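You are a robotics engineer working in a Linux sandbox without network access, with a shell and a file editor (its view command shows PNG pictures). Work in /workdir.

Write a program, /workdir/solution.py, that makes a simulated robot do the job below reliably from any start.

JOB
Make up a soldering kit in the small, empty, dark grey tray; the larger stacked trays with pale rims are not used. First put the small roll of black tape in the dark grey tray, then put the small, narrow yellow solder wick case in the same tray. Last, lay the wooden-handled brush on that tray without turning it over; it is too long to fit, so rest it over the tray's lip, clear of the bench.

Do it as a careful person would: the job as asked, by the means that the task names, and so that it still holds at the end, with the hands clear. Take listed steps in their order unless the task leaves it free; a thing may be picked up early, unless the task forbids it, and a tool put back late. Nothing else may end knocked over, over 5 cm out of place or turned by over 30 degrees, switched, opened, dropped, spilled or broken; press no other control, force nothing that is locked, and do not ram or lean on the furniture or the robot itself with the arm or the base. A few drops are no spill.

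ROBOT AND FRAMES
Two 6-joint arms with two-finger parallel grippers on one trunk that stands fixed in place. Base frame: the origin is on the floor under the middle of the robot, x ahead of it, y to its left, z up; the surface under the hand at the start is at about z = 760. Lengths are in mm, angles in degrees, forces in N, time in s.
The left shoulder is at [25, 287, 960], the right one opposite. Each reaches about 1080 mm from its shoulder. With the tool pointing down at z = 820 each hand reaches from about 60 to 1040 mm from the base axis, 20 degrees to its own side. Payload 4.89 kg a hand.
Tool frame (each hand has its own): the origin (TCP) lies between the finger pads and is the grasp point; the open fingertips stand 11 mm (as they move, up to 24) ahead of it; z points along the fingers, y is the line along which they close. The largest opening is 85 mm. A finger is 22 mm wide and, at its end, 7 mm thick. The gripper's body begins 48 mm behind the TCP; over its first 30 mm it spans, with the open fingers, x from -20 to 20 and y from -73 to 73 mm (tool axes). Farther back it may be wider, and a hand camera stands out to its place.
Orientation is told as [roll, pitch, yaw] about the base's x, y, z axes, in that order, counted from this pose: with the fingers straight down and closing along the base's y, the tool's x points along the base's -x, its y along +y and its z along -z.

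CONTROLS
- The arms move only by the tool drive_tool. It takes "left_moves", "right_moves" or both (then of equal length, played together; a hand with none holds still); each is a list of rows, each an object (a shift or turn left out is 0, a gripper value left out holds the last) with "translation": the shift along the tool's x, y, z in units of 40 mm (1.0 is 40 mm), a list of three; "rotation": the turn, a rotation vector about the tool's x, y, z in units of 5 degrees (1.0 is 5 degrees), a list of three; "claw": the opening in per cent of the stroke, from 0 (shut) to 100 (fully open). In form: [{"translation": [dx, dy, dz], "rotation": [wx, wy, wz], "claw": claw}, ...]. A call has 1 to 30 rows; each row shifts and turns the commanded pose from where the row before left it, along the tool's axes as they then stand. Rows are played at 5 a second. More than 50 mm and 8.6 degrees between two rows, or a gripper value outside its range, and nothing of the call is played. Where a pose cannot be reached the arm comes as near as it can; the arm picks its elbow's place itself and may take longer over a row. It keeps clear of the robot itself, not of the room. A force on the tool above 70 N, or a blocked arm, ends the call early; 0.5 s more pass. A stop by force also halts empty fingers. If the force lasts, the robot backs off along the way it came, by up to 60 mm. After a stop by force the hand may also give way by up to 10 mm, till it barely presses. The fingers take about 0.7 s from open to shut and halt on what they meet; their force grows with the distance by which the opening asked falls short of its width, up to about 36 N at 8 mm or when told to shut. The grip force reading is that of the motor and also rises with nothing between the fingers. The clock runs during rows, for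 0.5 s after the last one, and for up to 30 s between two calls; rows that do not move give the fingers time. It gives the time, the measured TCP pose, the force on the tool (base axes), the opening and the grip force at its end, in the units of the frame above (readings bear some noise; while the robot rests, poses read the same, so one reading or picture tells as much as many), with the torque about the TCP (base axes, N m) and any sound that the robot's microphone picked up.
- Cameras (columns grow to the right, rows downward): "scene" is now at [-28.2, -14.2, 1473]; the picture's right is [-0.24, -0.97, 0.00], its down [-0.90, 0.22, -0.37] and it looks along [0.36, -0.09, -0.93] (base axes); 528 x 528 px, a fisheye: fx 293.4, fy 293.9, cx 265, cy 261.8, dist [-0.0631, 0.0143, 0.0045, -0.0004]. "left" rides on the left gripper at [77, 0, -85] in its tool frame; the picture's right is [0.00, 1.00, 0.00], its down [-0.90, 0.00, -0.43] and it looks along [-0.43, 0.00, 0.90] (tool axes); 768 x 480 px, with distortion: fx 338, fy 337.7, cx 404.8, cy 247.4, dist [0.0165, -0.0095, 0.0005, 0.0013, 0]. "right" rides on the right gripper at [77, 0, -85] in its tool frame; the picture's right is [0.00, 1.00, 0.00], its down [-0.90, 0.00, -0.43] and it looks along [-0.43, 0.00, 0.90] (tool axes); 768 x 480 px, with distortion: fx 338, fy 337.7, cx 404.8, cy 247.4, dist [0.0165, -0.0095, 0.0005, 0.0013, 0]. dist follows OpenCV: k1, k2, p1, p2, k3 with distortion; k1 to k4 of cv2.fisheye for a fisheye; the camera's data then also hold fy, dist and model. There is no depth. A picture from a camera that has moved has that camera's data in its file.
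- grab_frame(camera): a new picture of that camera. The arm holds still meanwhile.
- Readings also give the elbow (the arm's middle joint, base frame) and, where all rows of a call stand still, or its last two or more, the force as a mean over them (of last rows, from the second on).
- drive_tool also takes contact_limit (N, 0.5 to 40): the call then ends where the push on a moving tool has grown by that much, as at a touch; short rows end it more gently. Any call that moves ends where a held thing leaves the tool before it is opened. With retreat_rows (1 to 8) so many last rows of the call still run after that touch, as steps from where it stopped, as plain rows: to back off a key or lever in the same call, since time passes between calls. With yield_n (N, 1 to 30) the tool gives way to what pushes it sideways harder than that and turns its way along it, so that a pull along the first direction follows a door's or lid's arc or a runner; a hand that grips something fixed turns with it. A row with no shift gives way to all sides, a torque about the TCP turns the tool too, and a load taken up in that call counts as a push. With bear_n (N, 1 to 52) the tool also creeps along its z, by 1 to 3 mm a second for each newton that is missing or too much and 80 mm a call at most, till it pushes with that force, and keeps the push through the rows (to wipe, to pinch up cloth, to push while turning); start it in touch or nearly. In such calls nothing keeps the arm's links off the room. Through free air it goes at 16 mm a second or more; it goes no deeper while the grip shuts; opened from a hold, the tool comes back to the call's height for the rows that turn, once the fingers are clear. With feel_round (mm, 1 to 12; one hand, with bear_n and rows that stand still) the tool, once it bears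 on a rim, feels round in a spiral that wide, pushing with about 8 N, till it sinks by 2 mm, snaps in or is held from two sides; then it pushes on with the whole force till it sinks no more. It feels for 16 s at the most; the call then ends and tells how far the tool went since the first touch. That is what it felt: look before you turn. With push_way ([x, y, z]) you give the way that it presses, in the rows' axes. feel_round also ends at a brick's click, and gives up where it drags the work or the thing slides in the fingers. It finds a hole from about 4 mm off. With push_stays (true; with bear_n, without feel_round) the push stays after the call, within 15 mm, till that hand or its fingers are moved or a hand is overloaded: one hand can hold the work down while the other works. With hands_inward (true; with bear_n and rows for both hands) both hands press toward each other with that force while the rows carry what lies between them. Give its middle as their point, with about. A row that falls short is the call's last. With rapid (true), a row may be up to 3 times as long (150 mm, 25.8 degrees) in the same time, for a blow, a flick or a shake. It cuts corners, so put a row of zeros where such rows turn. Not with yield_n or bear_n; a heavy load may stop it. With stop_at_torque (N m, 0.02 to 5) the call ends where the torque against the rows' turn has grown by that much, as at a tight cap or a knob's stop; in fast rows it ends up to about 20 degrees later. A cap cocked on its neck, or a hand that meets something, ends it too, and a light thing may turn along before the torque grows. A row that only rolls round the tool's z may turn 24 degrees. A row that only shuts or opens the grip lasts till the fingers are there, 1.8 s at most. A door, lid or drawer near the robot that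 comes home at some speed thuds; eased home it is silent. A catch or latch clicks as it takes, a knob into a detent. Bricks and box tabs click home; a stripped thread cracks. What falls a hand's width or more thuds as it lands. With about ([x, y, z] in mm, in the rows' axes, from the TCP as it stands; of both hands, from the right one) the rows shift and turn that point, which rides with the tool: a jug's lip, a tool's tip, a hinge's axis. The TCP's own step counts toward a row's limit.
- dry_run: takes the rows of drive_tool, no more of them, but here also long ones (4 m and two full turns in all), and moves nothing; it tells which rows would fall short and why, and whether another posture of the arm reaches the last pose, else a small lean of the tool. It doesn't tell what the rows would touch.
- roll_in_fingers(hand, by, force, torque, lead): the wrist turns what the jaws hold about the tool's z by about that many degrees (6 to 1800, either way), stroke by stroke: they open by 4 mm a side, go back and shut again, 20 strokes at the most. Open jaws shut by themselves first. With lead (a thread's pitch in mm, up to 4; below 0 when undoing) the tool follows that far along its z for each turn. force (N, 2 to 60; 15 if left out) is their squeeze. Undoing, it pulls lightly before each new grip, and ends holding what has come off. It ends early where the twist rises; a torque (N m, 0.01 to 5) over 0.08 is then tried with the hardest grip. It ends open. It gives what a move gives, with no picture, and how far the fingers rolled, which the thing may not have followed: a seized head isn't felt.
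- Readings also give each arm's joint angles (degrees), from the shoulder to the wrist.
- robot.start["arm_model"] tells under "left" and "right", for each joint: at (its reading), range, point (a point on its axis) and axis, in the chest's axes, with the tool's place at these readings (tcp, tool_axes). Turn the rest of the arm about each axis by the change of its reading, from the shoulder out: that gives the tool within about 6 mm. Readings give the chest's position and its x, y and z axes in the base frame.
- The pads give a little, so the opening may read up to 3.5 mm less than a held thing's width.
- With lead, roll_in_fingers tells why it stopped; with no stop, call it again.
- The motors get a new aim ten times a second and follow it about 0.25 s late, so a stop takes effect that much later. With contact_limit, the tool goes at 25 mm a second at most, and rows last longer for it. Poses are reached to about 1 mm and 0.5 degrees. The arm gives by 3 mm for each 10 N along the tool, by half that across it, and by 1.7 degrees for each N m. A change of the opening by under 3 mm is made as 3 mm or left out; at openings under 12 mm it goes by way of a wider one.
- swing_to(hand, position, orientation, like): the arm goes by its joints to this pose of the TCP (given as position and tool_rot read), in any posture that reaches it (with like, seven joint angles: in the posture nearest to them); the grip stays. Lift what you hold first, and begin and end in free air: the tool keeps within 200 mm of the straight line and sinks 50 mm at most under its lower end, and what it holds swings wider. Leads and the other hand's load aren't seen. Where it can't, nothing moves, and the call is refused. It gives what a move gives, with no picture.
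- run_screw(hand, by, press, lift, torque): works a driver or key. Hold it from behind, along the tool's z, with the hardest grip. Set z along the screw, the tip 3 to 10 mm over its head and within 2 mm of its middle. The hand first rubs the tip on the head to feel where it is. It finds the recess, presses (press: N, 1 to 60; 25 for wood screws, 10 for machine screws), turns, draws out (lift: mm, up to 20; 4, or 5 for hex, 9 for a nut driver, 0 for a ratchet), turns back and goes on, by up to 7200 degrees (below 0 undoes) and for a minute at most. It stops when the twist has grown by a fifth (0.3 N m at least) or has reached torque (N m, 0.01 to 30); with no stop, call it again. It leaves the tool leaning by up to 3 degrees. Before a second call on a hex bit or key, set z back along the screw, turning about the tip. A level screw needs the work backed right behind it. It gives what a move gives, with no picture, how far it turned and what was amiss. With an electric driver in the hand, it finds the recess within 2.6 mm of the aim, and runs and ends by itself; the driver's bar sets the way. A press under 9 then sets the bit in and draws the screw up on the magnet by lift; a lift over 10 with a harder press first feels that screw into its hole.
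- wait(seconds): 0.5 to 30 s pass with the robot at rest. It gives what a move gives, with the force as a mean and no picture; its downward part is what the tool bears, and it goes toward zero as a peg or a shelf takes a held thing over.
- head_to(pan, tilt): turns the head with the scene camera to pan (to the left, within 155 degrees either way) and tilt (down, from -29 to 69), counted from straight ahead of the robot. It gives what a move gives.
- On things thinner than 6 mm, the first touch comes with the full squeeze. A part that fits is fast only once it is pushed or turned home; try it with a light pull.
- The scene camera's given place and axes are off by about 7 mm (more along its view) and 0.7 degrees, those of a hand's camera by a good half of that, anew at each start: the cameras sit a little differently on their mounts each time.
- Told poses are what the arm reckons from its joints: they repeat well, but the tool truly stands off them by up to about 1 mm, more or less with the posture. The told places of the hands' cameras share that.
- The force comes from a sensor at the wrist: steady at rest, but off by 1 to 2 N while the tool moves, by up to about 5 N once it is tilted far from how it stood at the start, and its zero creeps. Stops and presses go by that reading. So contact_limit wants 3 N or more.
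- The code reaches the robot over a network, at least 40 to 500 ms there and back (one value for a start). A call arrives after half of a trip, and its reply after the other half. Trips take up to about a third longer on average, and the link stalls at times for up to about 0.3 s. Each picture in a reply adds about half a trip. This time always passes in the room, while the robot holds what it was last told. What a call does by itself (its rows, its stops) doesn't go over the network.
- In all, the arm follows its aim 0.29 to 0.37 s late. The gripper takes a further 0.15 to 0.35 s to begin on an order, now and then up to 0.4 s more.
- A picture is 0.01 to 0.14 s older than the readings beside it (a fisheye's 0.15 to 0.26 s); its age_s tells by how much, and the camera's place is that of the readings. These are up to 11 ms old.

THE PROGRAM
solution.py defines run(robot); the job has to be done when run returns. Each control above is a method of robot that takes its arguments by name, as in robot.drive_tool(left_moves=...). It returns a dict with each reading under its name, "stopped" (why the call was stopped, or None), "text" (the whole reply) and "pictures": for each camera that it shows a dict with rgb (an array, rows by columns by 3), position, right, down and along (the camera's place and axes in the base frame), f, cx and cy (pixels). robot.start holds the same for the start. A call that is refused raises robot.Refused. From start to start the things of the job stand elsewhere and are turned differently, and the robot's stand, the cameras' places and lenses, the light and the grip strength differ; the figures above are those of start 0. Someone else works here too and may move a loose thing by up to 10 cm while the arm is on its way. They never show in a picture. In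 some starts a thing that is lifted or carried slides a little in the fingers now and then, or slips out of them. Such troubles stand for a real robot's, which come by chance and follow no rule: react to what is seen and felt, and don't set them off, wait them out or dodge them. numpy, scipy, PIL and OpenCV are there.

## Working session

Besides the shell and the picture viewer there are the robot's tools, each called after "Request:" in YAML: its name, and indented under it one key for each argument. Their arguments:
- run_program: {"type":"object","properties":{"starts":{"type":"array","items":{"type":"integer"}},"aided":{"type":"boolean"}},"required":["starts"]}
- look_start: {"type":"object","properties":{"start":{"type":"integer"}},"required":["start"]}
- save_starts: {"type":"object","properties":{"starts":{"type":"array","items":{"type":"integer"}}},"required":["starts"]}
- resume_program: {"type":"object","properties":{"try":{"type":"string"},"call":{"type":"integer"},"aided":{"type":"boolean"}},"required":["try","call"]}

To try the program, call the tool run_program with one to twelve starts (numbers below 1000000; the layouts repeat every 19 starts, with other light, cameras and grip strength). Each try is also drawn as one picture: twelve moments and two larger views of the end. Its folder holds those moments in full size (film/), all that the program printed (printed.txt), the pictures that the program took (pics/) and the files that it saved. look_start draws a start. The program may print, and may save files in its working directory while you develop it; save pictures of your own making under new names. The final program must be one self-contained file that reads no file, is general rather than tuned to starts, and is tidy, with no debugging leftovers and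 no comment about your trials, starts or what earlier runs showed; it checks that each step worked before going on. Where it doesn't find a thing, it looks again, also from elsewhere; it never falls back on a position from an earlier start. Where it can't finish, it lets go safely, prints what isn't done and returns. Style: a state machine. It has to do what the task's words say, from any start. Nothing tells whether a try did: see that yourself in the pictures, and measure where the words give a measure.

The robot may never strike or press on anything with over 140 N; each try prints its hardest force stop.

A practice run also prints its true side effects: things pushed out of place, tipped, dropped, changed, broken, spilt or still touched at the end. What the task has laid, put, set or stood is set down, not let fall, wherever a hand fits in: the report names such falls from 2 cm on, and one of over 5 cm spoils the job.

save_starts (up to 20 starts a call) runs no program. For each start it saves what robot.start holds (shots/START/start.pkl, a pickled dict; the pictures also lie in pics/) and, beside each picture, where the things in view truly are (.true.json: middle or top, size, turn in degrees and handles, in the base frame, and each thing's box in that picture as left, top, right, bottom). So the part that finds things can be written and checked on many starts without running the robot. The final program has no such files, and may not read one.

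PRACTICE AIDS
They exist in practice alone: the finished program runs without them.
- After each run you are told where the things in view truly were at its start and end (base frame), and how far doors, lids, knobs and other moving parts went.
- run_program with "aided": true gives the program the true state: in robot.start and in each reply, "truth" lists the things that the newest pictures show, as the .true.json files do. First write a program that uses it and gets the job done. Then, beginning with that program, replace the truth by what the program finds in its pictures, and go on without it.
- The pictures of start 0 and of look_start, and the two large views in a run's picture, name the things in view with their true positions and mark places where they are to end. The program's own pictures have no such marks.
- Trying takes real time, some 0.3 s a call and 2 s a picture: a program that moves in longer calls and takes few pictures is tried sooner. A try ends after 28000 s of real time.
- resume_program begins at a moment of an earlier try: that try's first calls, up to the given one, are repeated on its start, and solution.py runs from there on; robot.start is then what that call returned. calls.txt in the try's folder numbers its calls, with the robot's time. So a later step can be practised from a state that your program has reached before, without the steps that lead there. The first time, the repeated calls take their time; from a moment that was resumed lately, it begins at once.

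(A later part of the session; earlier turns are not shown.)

View /workdir/dev/m0.png

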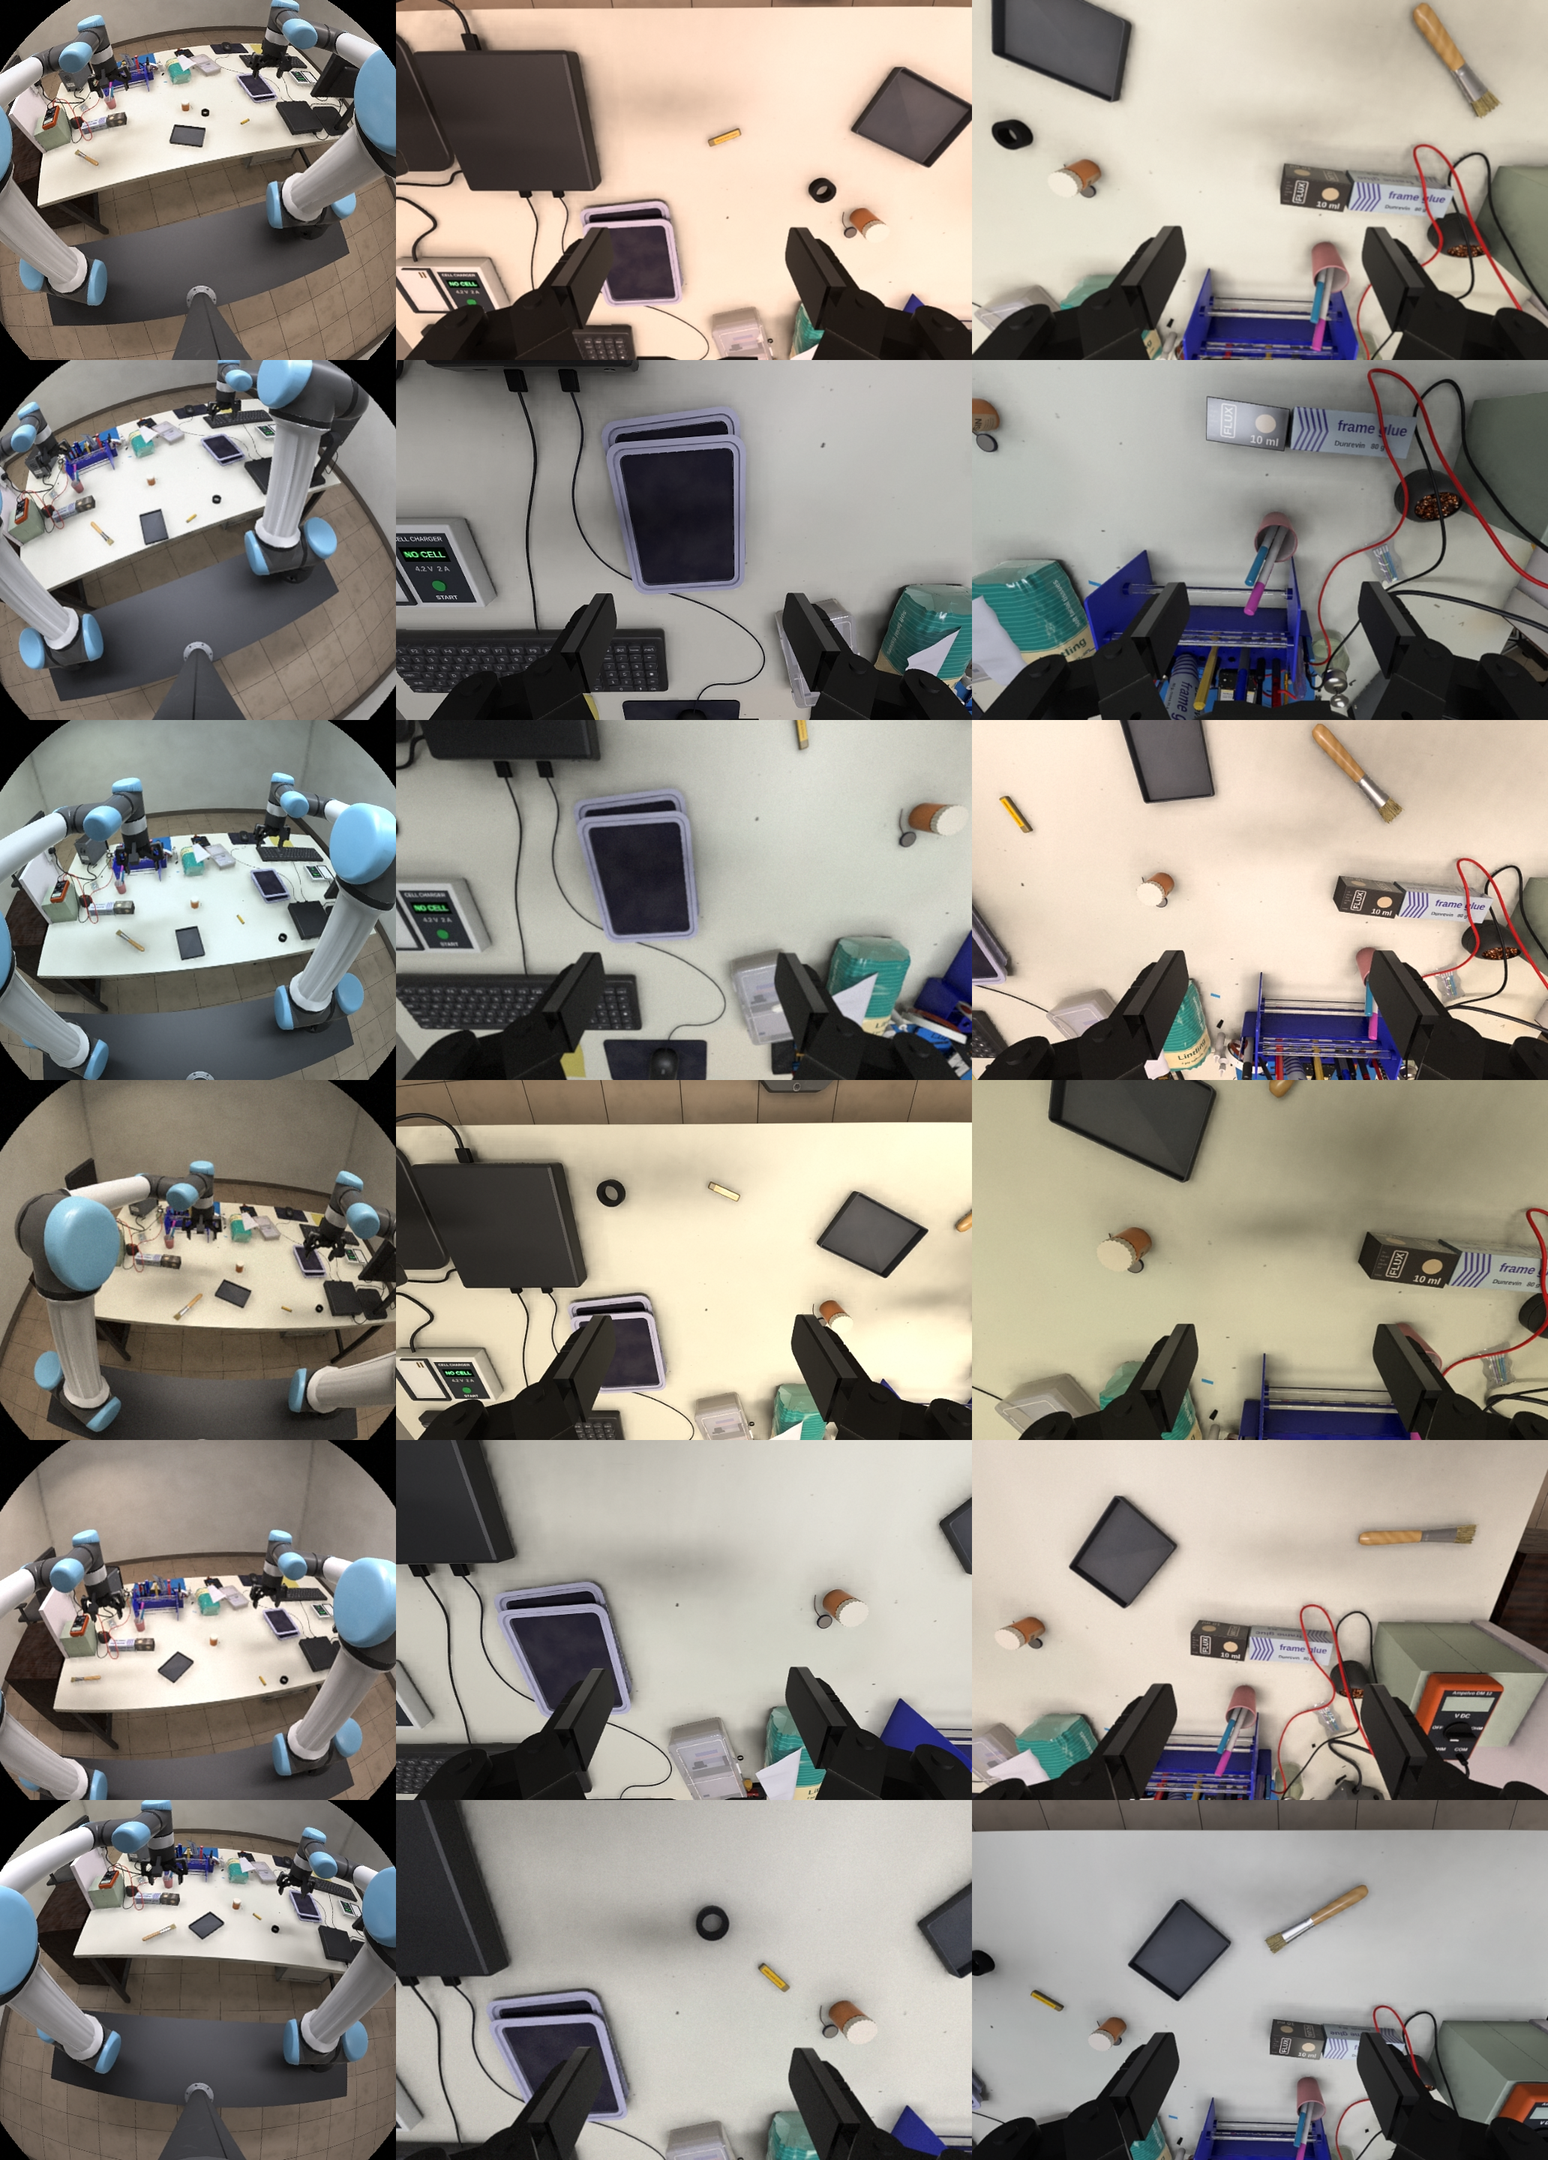

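View /workdir/dev/m1.png

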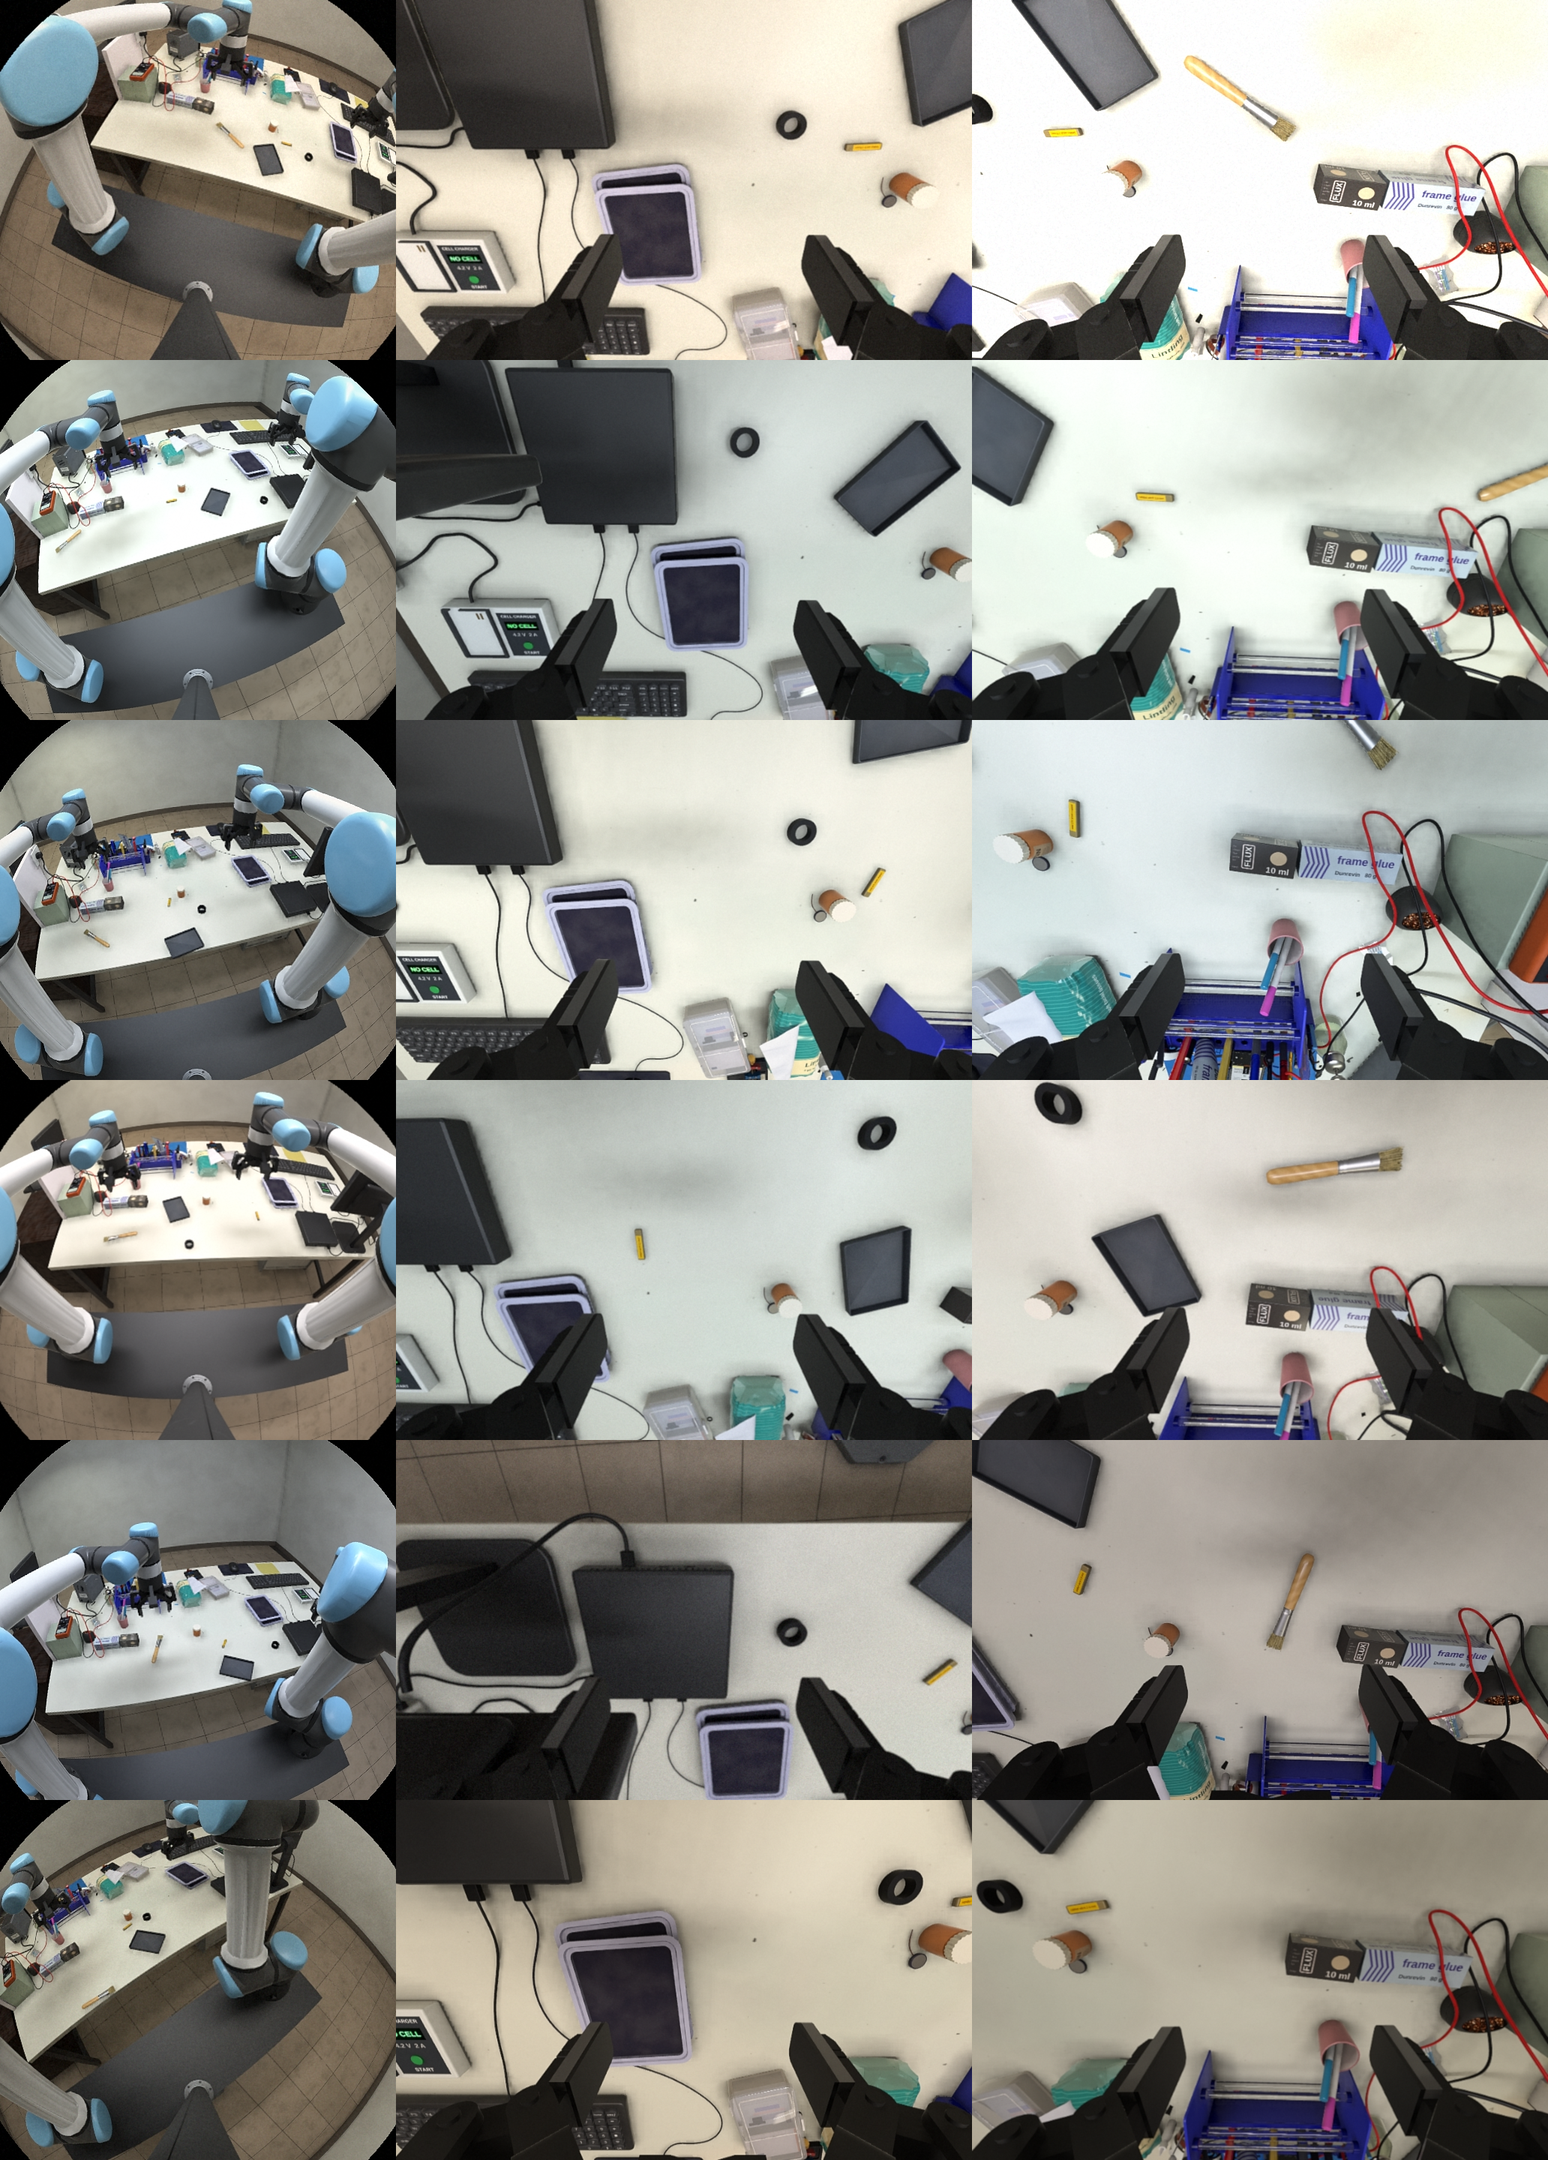

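View /workdir/dev/m2.png

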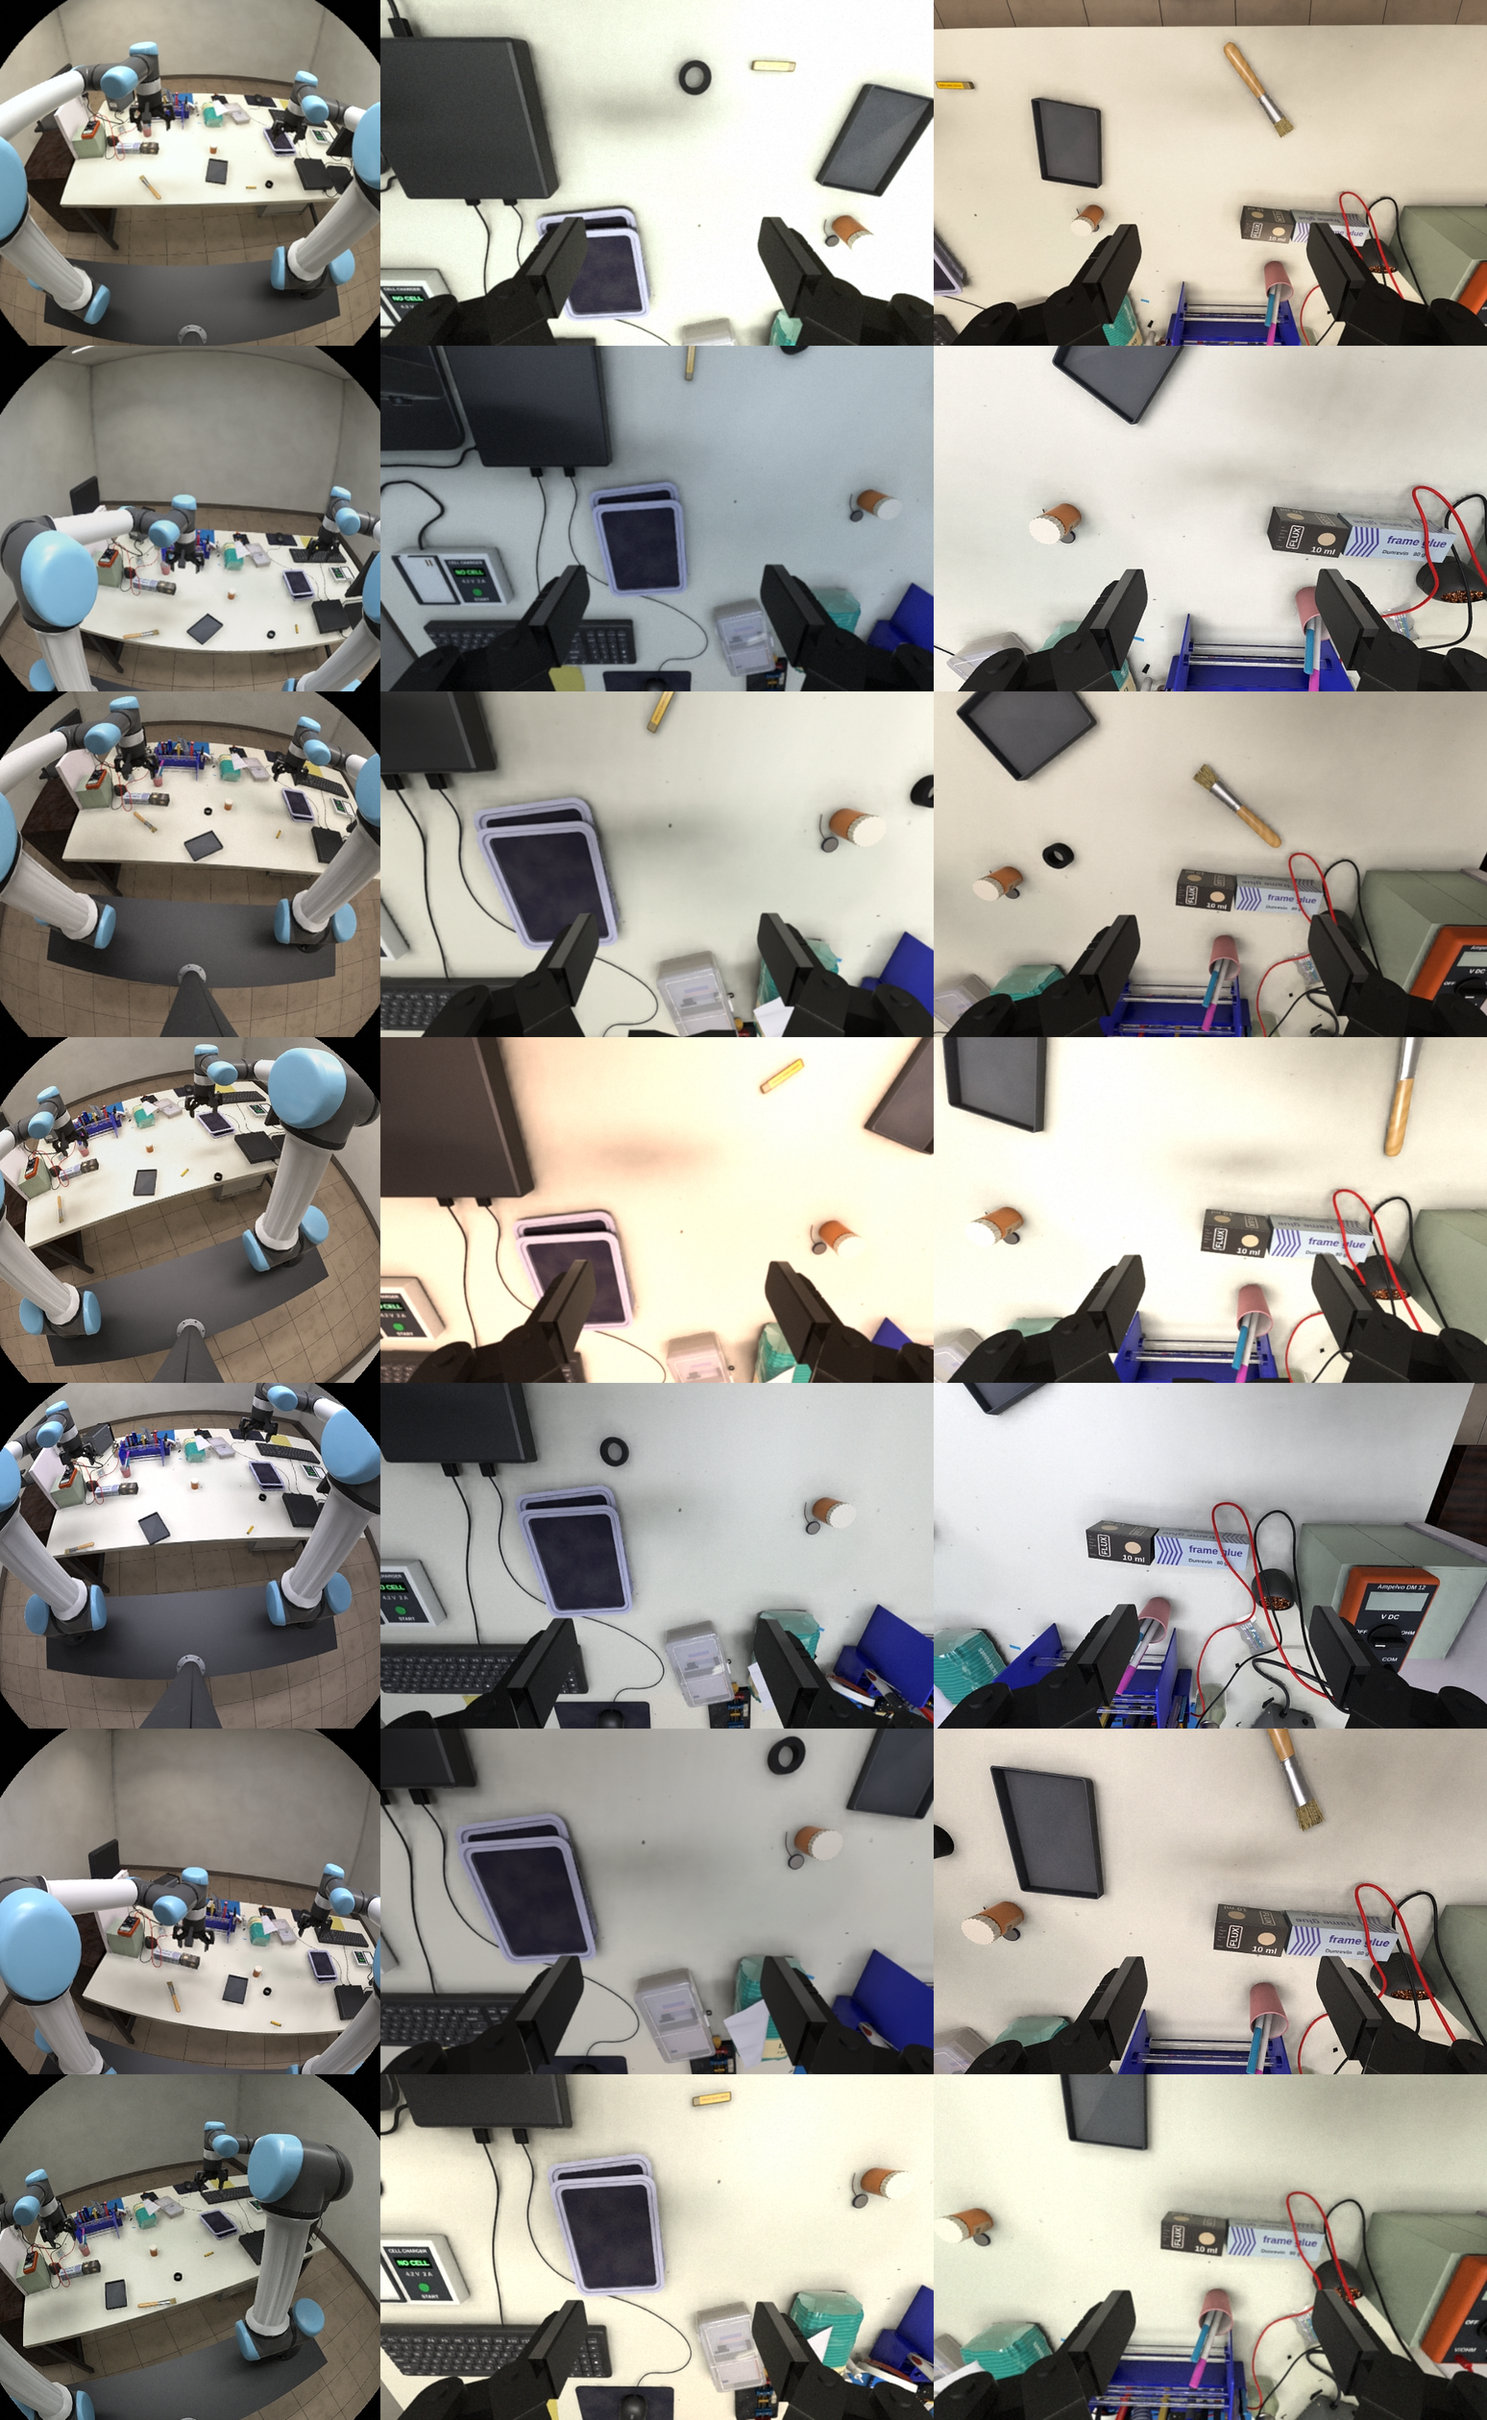

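```bash
cd /workdir; cat > dev/geo.py <<'E'
import json,pickle,numpy as np
seen={}
for s in range(19):
    th=[]
    for c in('scene','left','right'):
        th+=json.load(open(f'shots/{s}/pics/000_{c}.true.json'))['things']
    fl=[x for x in th if x['name']=='flux carton'][0]
    sh=np.array(fl['centre'][:2])-[676,185]
    d=pickle.load(open(f'shots/{s}/start.pkl','rb'))
    p=d['pictures']['right']; q=d['pictures']['left']
    print(s,sh,[ (np.round(np.array([x for x in th if x['name']==n and 'centre' in x][0]['centre'][:2])-sh)).tolist() for n in('insulating tape roll','solder wick case','dusting brush','salvage tray')],p['f'],p['cx'],p['cy'],np.round(p['position']-d['right_position'],1),np.round(p['along'],3),np.round(q['position']-d['left_position'],1))
    for x in th:
        if 'centre' in x and x['name'] not in seen:
            y=dict(x); y['centre']=(np.array(x['centre'])-[*sh,0]).tolist(); y.pop('box',None)
            if 'corners' in y: y['corners']=(np.array(x['corners'])-[*sh,0]).tolist()
            seen[x['name']]=y
for v in seen.values(): print(v)
E
python3 dev/geo.py
python3 - <<'E'
from PIL import Image
im=Image.open('/workdir/start0/pics/000_left.png').crop((100,30,360,75)).resize((1560,270),Image.LANCZOS)
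W=Image.new('RGB',(1560,1000)); W.paste(im,(0,0))
import pickle
def cr(s,c,b,k): 
    d=pickle.load(open(f'/workdir/shots/{s}/start.pkl','rb')); i=Image.fromarray(d['pictures'][c]['rgb']).crop(b); return i.resize((i.width*k,i.height*k),Image.BICUBIC)
W.paste(cr(9,'left',(380,70,590,160),4),(0,280))
W.paste(cr(6,'right',(490,130,730,290),3),(840,280))
W.paste(cr(5,'left',(200,280,620,400),3),(0,640))
W.save('/workdir/dev/z.png')
E
```

```text
0 [0. 0.] [[611.0, -197.0], [529.0, -350.0], [528.0, 337.0], [505.0, -97.0]] 338.0 404.8 247.4 [-77.1   0.7  85.9] [ 0.43  -0.003 -0.903] [-76.8   0.3  85.2]
1 [-50.  50.] [[467.0, -336.0], [424.0, -212.0], [511.0, 139.0], [445.0, -68.0]] 338.0 404.8 247.4 [-77.5  -0.1  86.1] [ 0.43  -0.    -0.903] [-77.6  -0.2  85.3]
2 [-50.  50.] [[447.0, -453.0], [564.0, -300.0], [515.0, 154.0], [480.0, -80.0]] 338.0 404.8 247.4 [-76.5   0.3  85.9] [ 0.431 -0.002 -0.902] [-76.4   0.4  85.3]
3 [0. 0.] [[461.0, -475.0], [460.0, -315.0], [458.0, 85.0], [528.0, -91.0]] 338.0 404.8 247.4 [-76.5   0.2  85.6] [ 0.43  -0.001 -0.903] [-76.5  -0.2  85.4]
4 [  0. -50.] [[413.0, -376.0], [430.0, -283.0], [523.0, 461.0], [550.0, 56.0]] 338.0 404.8 247.4 [-76.5   0.4  85.8] [ 0.432 -0.002 -0.902] [-76.1  -0.4  85.1]
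5 [50.  0.] [[546.0, -296.0], [613.0, -218.0], [482.0, 208.0], [532.0, 10.0]] 338.0 404.8 247.4 [-77.1  -0.5  86.2] [ 0.43  -0.001 -0.903] [-77.5  -0.2  85.4]
6 [-50.   0.] [[575.0, -298.0], [606.0, -194.0], [563.0, 44.0], [500.0, -123.0]] 338.0 404.8 247.4 [-76.6  -0.3  86.1] [ 0.431 -0.001 -0.902] [-76.7  -0.7  85.1]
7 [  0. -50.] [[495.0, -447.0], [612.0, -62.0], [576.0, 430.0], [546.0, -239.0]] 338.0 404.8 247.4 [-77.5   0.4  86.2] [ 0.43  -0.001 -0.903] [-76.9   0.5  85.4]
8 [0. 0.] [[556.0, -188.0], [633.0, -62.0], [518.0, 275.0], [416.0, -80.0]] 338.0 404.8 247.4 [-76.4  -0.3  85.6] [ 0.429 -0.001 -0.903] [-76.9  -0.5  85.3]
9 [ 0. 50.] [[435.0, -42.0], [580.0, -343.0], [497.0, 247.0], [625.0, 13.0]] 338.0 404.8 247.4 [-76.4  -0.4  86.1] [ 0.43   0.001 -0.903] [-77.4  -0.5  85.2]
10 [  0. -50.] [[510.0, -451.0], [577.0, -226.0], [616.0, 67.0], [439.0, -236.0]] 338.0 404.8 247.4 [-77.2  -0.4  85.6] [ 0.43  -0.001 -0.903] [-77.3  -0.3  85.2]
11 [  0. -50.] [[605.0, -187.0], [618.0, -93.0], [397.0, 162.0], [485.0, -122.0]] 338.0 404.8 247.4 [-77.2  -0.8  85.8] [ 0.43   0.001 -0.903] [-77.2  -0.4  85.5]
12 [50.  0.] [[457.0, -356.0], [445.0, -268.0], [457.0, 164.0], [535.0, -127.0]] 338.0 404.8 247.4 [-76.2   0.   85.5] [ 0.43   0.    -0.903] [-76.5  -0.3  85.1]
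13 [0. 0.] [[445.0, -289.0], [467.0, -420.0], [409.0, 251.0], [474.0, -8.0]] 338.0 404.8 247.4 [-77.3  -0.3  85.5] [ 0.431  0.    -0.902] [-77.3   0.1  84.9]
14 [-50.   0.] [[626.0, -33.0], [541.0, -347.0], [560.0, 238.0], [450.0, -18.0]] 338.0 404.8 247.4 [-76.3  -0.6  85.3] [ 0.431  0.001 -0.902] [-77.4  -1.1  85.2]
15 [50. 50.] [[396.0, -358.0], [467.0, -233.0], [504.0, 366.0], [475.0, -60.0]] 338.0 404.8 247.4 [-77.7  -0.2  86.3] [ 0.43  -0.    -0.903] [-77.7  -0.2  85.3]
16 [ 0. 50.] [[586.0, -429.0], [410.0, -327.0], [393.0, 397.0], [445.0, 61.0]] 338.0 404.8 247.4 [-76.5  -0.3  85.6] [ 0.43   0.    -0.903] [-76.6  -0.7  85.2]
17 [-50. -50.] [[570.0, -171.0], [416.0, -208.0], [488.0, 215.0], [568.0, -31.0]] 338.0 404.8 247.4 [-77.1  -0.7  86.2] [ 0.43   0.001 -0.903] [-77.5  -0.2  85.6]
18 [0. 0.] [[494.0, -181.0], [566.0, -358.0], [404.0, -61.0], [502.0, 93.0]] 338.0 404.8 247.4 [-76.9  -0.8  85.8] [ 0.43  -0.001 -0.903] [-77.4  -0.5  85. ]
{'name': 'insulating tape roll', 'centre': [611.0, -197.0, 768.0], 'size': [36.0, 34.0, 16.0], 'yaw': -156.0, 'tilt': 0, 'foot_top_z': [760.0, 776.0]}
{'name': 'solder wick case', 'centre': [529.0, -350.0, 764.0], 'size': [48.0, 10.0, 8.0], 'yaw': -68.0, 'tilt': 0, 'foot_top_z': [760.0, 768.0]}
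{'name': 'dusting brush', 'centre': [528.0, 337.0, 766.0], 'size': [154.0, 23.0, 12.0], 'yaw': 47.0, 'tilt': 0, 'foot_top_z': [760.0, 772.0]}
{'name': 'salvage tray', 'centre': [505.0, -97.0, 768.0], 'size': [130.0, 90.0, 16.0], 'yaw': -114.0, 'tilt': 0, 'foot_top_z': [760.0, 776.0]}
{'name': 'flux carton', 'centre': [676.0, 185.0, 782.0], 'size': [82.0, 40.0, 45.0], 'yaw': 82.0, 'tilt': 0, 'foot_top_z': [760.0, 805.0]}
{'name': 'gel pen', 'centre': [807.0, 201.0, 815.0], 'size': [10.0, 10.0, 112.0], 'yaw': 84.0, 'tilt': 26, 'foot_top_z': [762.0, 868.0]}
{'name': 'glue carton', 'centre': [685.0, 293.0, 781.0], 'size': [125.0, 40.0, 42.0], 'yaw': 85.0, 'tilt': 0, 'foot_top_z': [760.0, 802.0]}
{'name': 'ballpoint pen', 'centre': [819.0, 207.0, 827.0], 'size': [11.0, 11.0, 140.0], 'yaw': 89.0, 'tilt': 28, 'foot_top_z': [761.0, 892.0]}
{'name': 'pen cup', 'centre': [801.0, 214.0, 790.0], 'size': [51.0, 50.0, 60.0], 'yaw': 90.0, 'tilt': 0, 'foot_top_z': [760.0, 820.0]}
{'name': 'rosin lid', 'centre': [663.0, -122.0, 803.0], 'size': [35.0, 34.0, 9.0], 'yaw': 90.0, 'tilt': 0, 'foot_top_z': [798.0, 807.0]}
{'name': 'red test lead', 'centre': [834.0, 316.0, 821.0], 'corners': [[627.0, 313.0, 771.0], [1034.0, 182.0, 815.0], [1047.0, 229.0, 790.0], [755.0, 459.0, 933.0]], 'top_z': 945.0}
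{'name': 'rosin pot', 'centre': [663.0, -122.0, 779.0], 'size': [34.0, 34.0, 38.0], 'yaw': 90.0, 'tilt': 0, 'foot_top_z': [760.0, 798.0]}
{'name': 'mini computer', 'centre': [510.0, -632.0, 779.0], 'size': [194.0, 216.0, 38.0], 'yaw': 90.0, 'tilt': 0, 'foot_top_z': [760.0, 798.0]}
{'name': 'black test lead', 'centre': [792.0, 390.0, 832.0], 'corners': [[637.0, 389.0, 765.0], [991.0, 259.0, 860.0], [975.0, 298.0, 822.0], [756.0, 491.0, 933.0]], 'top_z': 951.0}
{'name': 'foam-lined tray', 'centre': [730.0, -498.0, 766.0], 'size': [144.0, 188.0, 12.0], 'yaw': 97.0, 'tilt': 0, 'foot_top_z': [760.0, 772.0]}
{'name': 'six-lobe screwdriver', 'centre': [968.0, 170.0, 858.0], 'size': [14.0, 14.0, 155.0], 'yaw': 90.0, 'tilt': 0, 'foot_top_z': [781.0, 936.0]}
{'name': 'pry hook', 'centre': [966.0, 256.0, 827.0], 'size': [12.0, 2.0, 131.0], 'yaw': 88.0, 'tilt': 24, 'foot_top_z': [767.0, 888.0]}
{'name': 'mouse cord', 'centre': [891.0, -502.0, 762.0], 'corners': [[618.0, -600.0, 778.0], [618.0, -600.0, 778.0], [1128.0, -485.0, 771.0], [1029.0, -370.0, 761.0]], 'top_z': 778.0}
{'name': 'coin buzzer', 'centre': [678.0, -137.0, 762.0], 'size': [33.0, 50.0, 6.0], 'yaw': 90.0, 'tilt': 4, 'foot_top_z': [757.0, 766.0]}
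{'name': 'gasket box', 'centre': [935.0, -303.0, 773.0], 'size': [80.0, 90.0, 22.0], 'yaw': 107.0, 'tilt': 0, 'foot_top_z': [762.0, 784.0]}
{'name': 'steel pick', 'centre': [934.0, -7.0, 820.0], 'size': [2.0, 2.0, 112.0], 'yaw': 88.0, 'tilt': 20, 'foot_top_z': [767.0, 873.0]}
{'name': 'pocket screwdriver', 'centre': [962.0, 59.0, 841.0], 'size': [14.0, 14.0, 121.0], 'yaw': 90.0, 'tilt': 0, 'foot_top_z': [781.0, 902.0]}
{'name': 'spudger', 'centre': [957.0, 18.0, 832.0], 'size': [7.0, 6.0, 148.0], 'yaw': 69.0, 'tilt': 29, 'foot_top_z': [765.0, 899.0]}
{'name': 'multimeter dial', 'centre': [715.0, 475.0, 926.0], 'handles': [[715.0, 425.0, 930.0]], 'moves': 'turns', 'axis': [0.0, 0.0, -1.0], 'pivot': [715.0, 425.0, 921.0], 'now': 0.0, 'shut_open': [0.0, 180.0]}
{'name': 'multimeter', 'centre': [711.0, 476.0, 908.0], 'size': [70.0, 116.0, 26.0], 'yaw': 89.0, 'tilt': 0, 'foot_top_z': [895.0, 921.0]}
{'name': 'parts cabinet', 'centre': [713.0, 506.0, 827.0], 'size': [143.0, 118.0, 135.0], 'yaw': 89.0, 'tilt': 0, 'foot_top_z': [760.0, 895.0]}
{'name': 'monitor', 'centre': [485.0, -840.0, 974.0], 'size': [440.0, 190.0, 427.0], 'yaw': 90.0, 'tilt': 0, 'foot_top_z': [760.0, 1187.0], 'handles': [[423.0, -890.0, 858.0]]}
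{'name': 'soldering tip cleaner', 'centre': [759.0, 400.0, 788.0], 'size': [65.0, 65.0, 56.0], 'yaw': 72.0, 'tilt': 0, 'foot_top_z': [760.0, 816.0]}
{'name': 'video cord', 'centre': [400.0, -717.0, 850.0], 'corners': [[367.0, -678.0, 783.0], [429.0, -749.0, 932.0], [458.0, -750.0, 950.0], [402.0, -655.0, 778.0]], 'top_z': 950.0}
{'name': 'monitor power button', 'centre': [518.0, -650.0, 938.0], 'handles': [[520.0, -650.0, 938.0]], 'moves': 'slides', 'axis': [-1.0, 0.0, -0.07], 'now': -0.0, 'shut_open': [0.0, 2.0]}
```

View /workdir/dev/z.png

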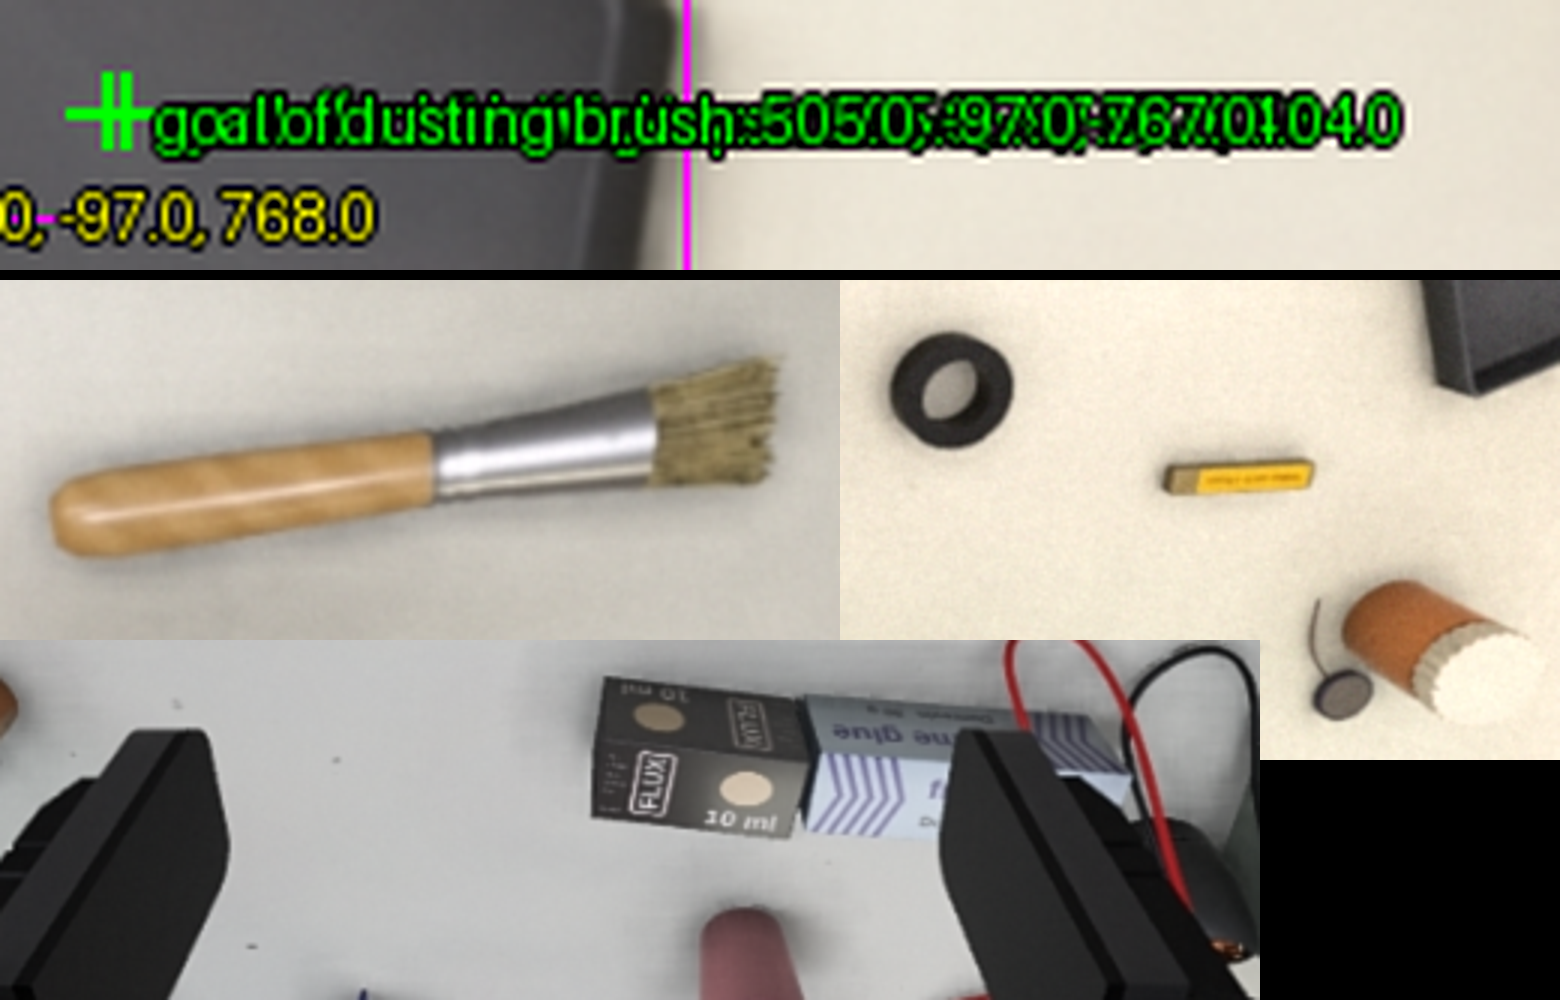

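```bash
cd /workdir; cat > solution.py <<'E'
import numpy as np
from scipy.spatial.transform import Rotation as Rot
DOWN=np.diag([-1.,1,-1])
def mat(rpy): return Rot.from_euler('xyz',rpy,degrees=True).as_matrix()@DOWN
def wrap(a,p=180.): return (a+p/2)%p-p/2
class B:
    def __init__(s,robot): s.r=robot; s.last=dict(robot.start); s.truth={}; s.note(robot.start)
    def note(s,rep):
        s.last.update(rep)
        t=rep.get('truth')
        if t:
            if isinstance(t,dict): t=t.get('things',[])
            for x in t:
                if 'centre' in x: s.truth[x['name']]=x
        return rep
    def pose(s,h): return np.array(s.last[h+'_position']),np.array(s.last[h+'_tool_rot'])
    def move(s,h,p,yaw,gap=None,step=40,**kw):
        p0,r0=s.pose(h); p=np.array(p,float); r=np.array([0,0,yaw])
        n=int(max(1,np.ceil(np.linalg.norm(p-p0)/step),np.ceil(np.linalg.norm(r-r0)/8)))
        rows=[]
        for i in range(n):
            A=mat(r0+(r-r0)*i/n); Bm=mat(r0+(r-r0)*(i+1)/n)
            row={'translation':(A.T@(p-p0)/n/40).tolist(),'rotation':(Rot.from_matrix(A.T@Bm).as_rotvec(degrees=True)/5).tolist()}
            if gap is not None: row['claw']=gap/.85
            rows.append(row)
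        for i in range(0,n,30):
            rep=s.note(s.r.drive_tool(**{h+'_moves':rows[i:i+30]},**kw))
            if rep['stopped']: break
        s.show(h,f'move {np.round(p,1)} {yaw:.1f}')
        return rep
    def show(s,h,t):
        l=s.last; print(t,'->',l['time'],l[h+'_position'],l[h+'_tool_rot'],'F',l[h+'_wrist_force'],'gap',l[h+'_finger_gap'],l[h+'_grasp_force'],l['stopped'],list(l.get('pictures',{})))
    def grip(s,h,gap):
        rep=s.note(s.r.drive_tool(**{h+'_moves':[{'claw':gap/.85}]})); s.show(h,f'grip {gap}'); return rep
    def pic(s,h): 
        rep=s.note(s.r.grab_frame(camera=h)); return rep
def run(robot):
    b=B(robot)
    print(type(robot.start.get('truth')))
    rep=b.move('right',[470,-300,1080],0); print(rep['text']); print(rep.keys())
    b.move('left',[470,330,1080],0)
    rep=b.pic('right'); print(rep['text']); print(rep.keys()); b.pic('left')
    T=b.truth
    for g in (85,55,42,30,20,0):
        b.move('right',[450,-260,800],0,gap=g); b.grip('right',g)
        z={85:777}.get(g,789)
        b.move('right',[450,-260,z],0)
        rep=b.move('right',[450,-260,z-14],0,step=.7,contact_limit=3)
        if g==85: print(rep['text'])
        b.note(robot.wait(seconds=.5)); b.show('right','wait')
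        b.move('right',[450,-260,800],0); b.pic('right')
    tray=T['salvage tray']; c=np.array(tray['centre'][:2]); a=wrap(tray['yaw']); u=np.array([np.cos(np.radians(a)),np.sin(np.radians(a))]); v=np.array([-u[1],u[0]])
    def job(h,xy,yaw,gap,z,dxy,dyaw,dz,rel):
        b.move(h,[*b.pose(h)[0][:2],900],b.pose(h)[1][2])
        b.move(h,[*xy,900],yaw,gap=gap); b.pic(h)
        b.move(h,[*xy,830],yaw); b.pic(h)
        b.move(h,[*xy,z],yaw,step=4,contact_limit=5); b.pic(h)
        b.grip(h,0)
        b.move(h,[*xy,z+45],yaw,step=15); b.pic(h)
        b.move(h,[*dxy,z+45],dyaw,step=25); b.pic(h)
        b.move(h,[*dxy,z+dz+5],dyaw,step=4,contact_limit=4)
        b.move(h,[*dxy,z+dz-4],dyaw,step=.7,contact_limit=3); b.pic(h)
        b.grip(h,rel); 
        b.move(h,[*dxy,830],dyaw,step=15);b.pic(h)
        b.move(h,[*dxy,900],dyaw,gap=85);b.pic(h)
    job('right',T['insulating tape roll']['centre'][:2],0,55,785,c+27*u+18*v,wrap(a+90),4,45)
    t=T['solder wick case']
    job('right',t['centre'][:2],wrap(t['yaw']),30,785.5,c-28*u+18*v,a,4,20)
    b.move('right',[400,-420,1080],0)
    t=T['dusting brush']
    job('left',t['centre'][:2],wrap(t['yaw']),36,785.5,c-16*v,a,16,28)
    b.move('left',[*c,980],0); b.pic('left'); b.pic('scene')
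E
```

```text
(no output)
```

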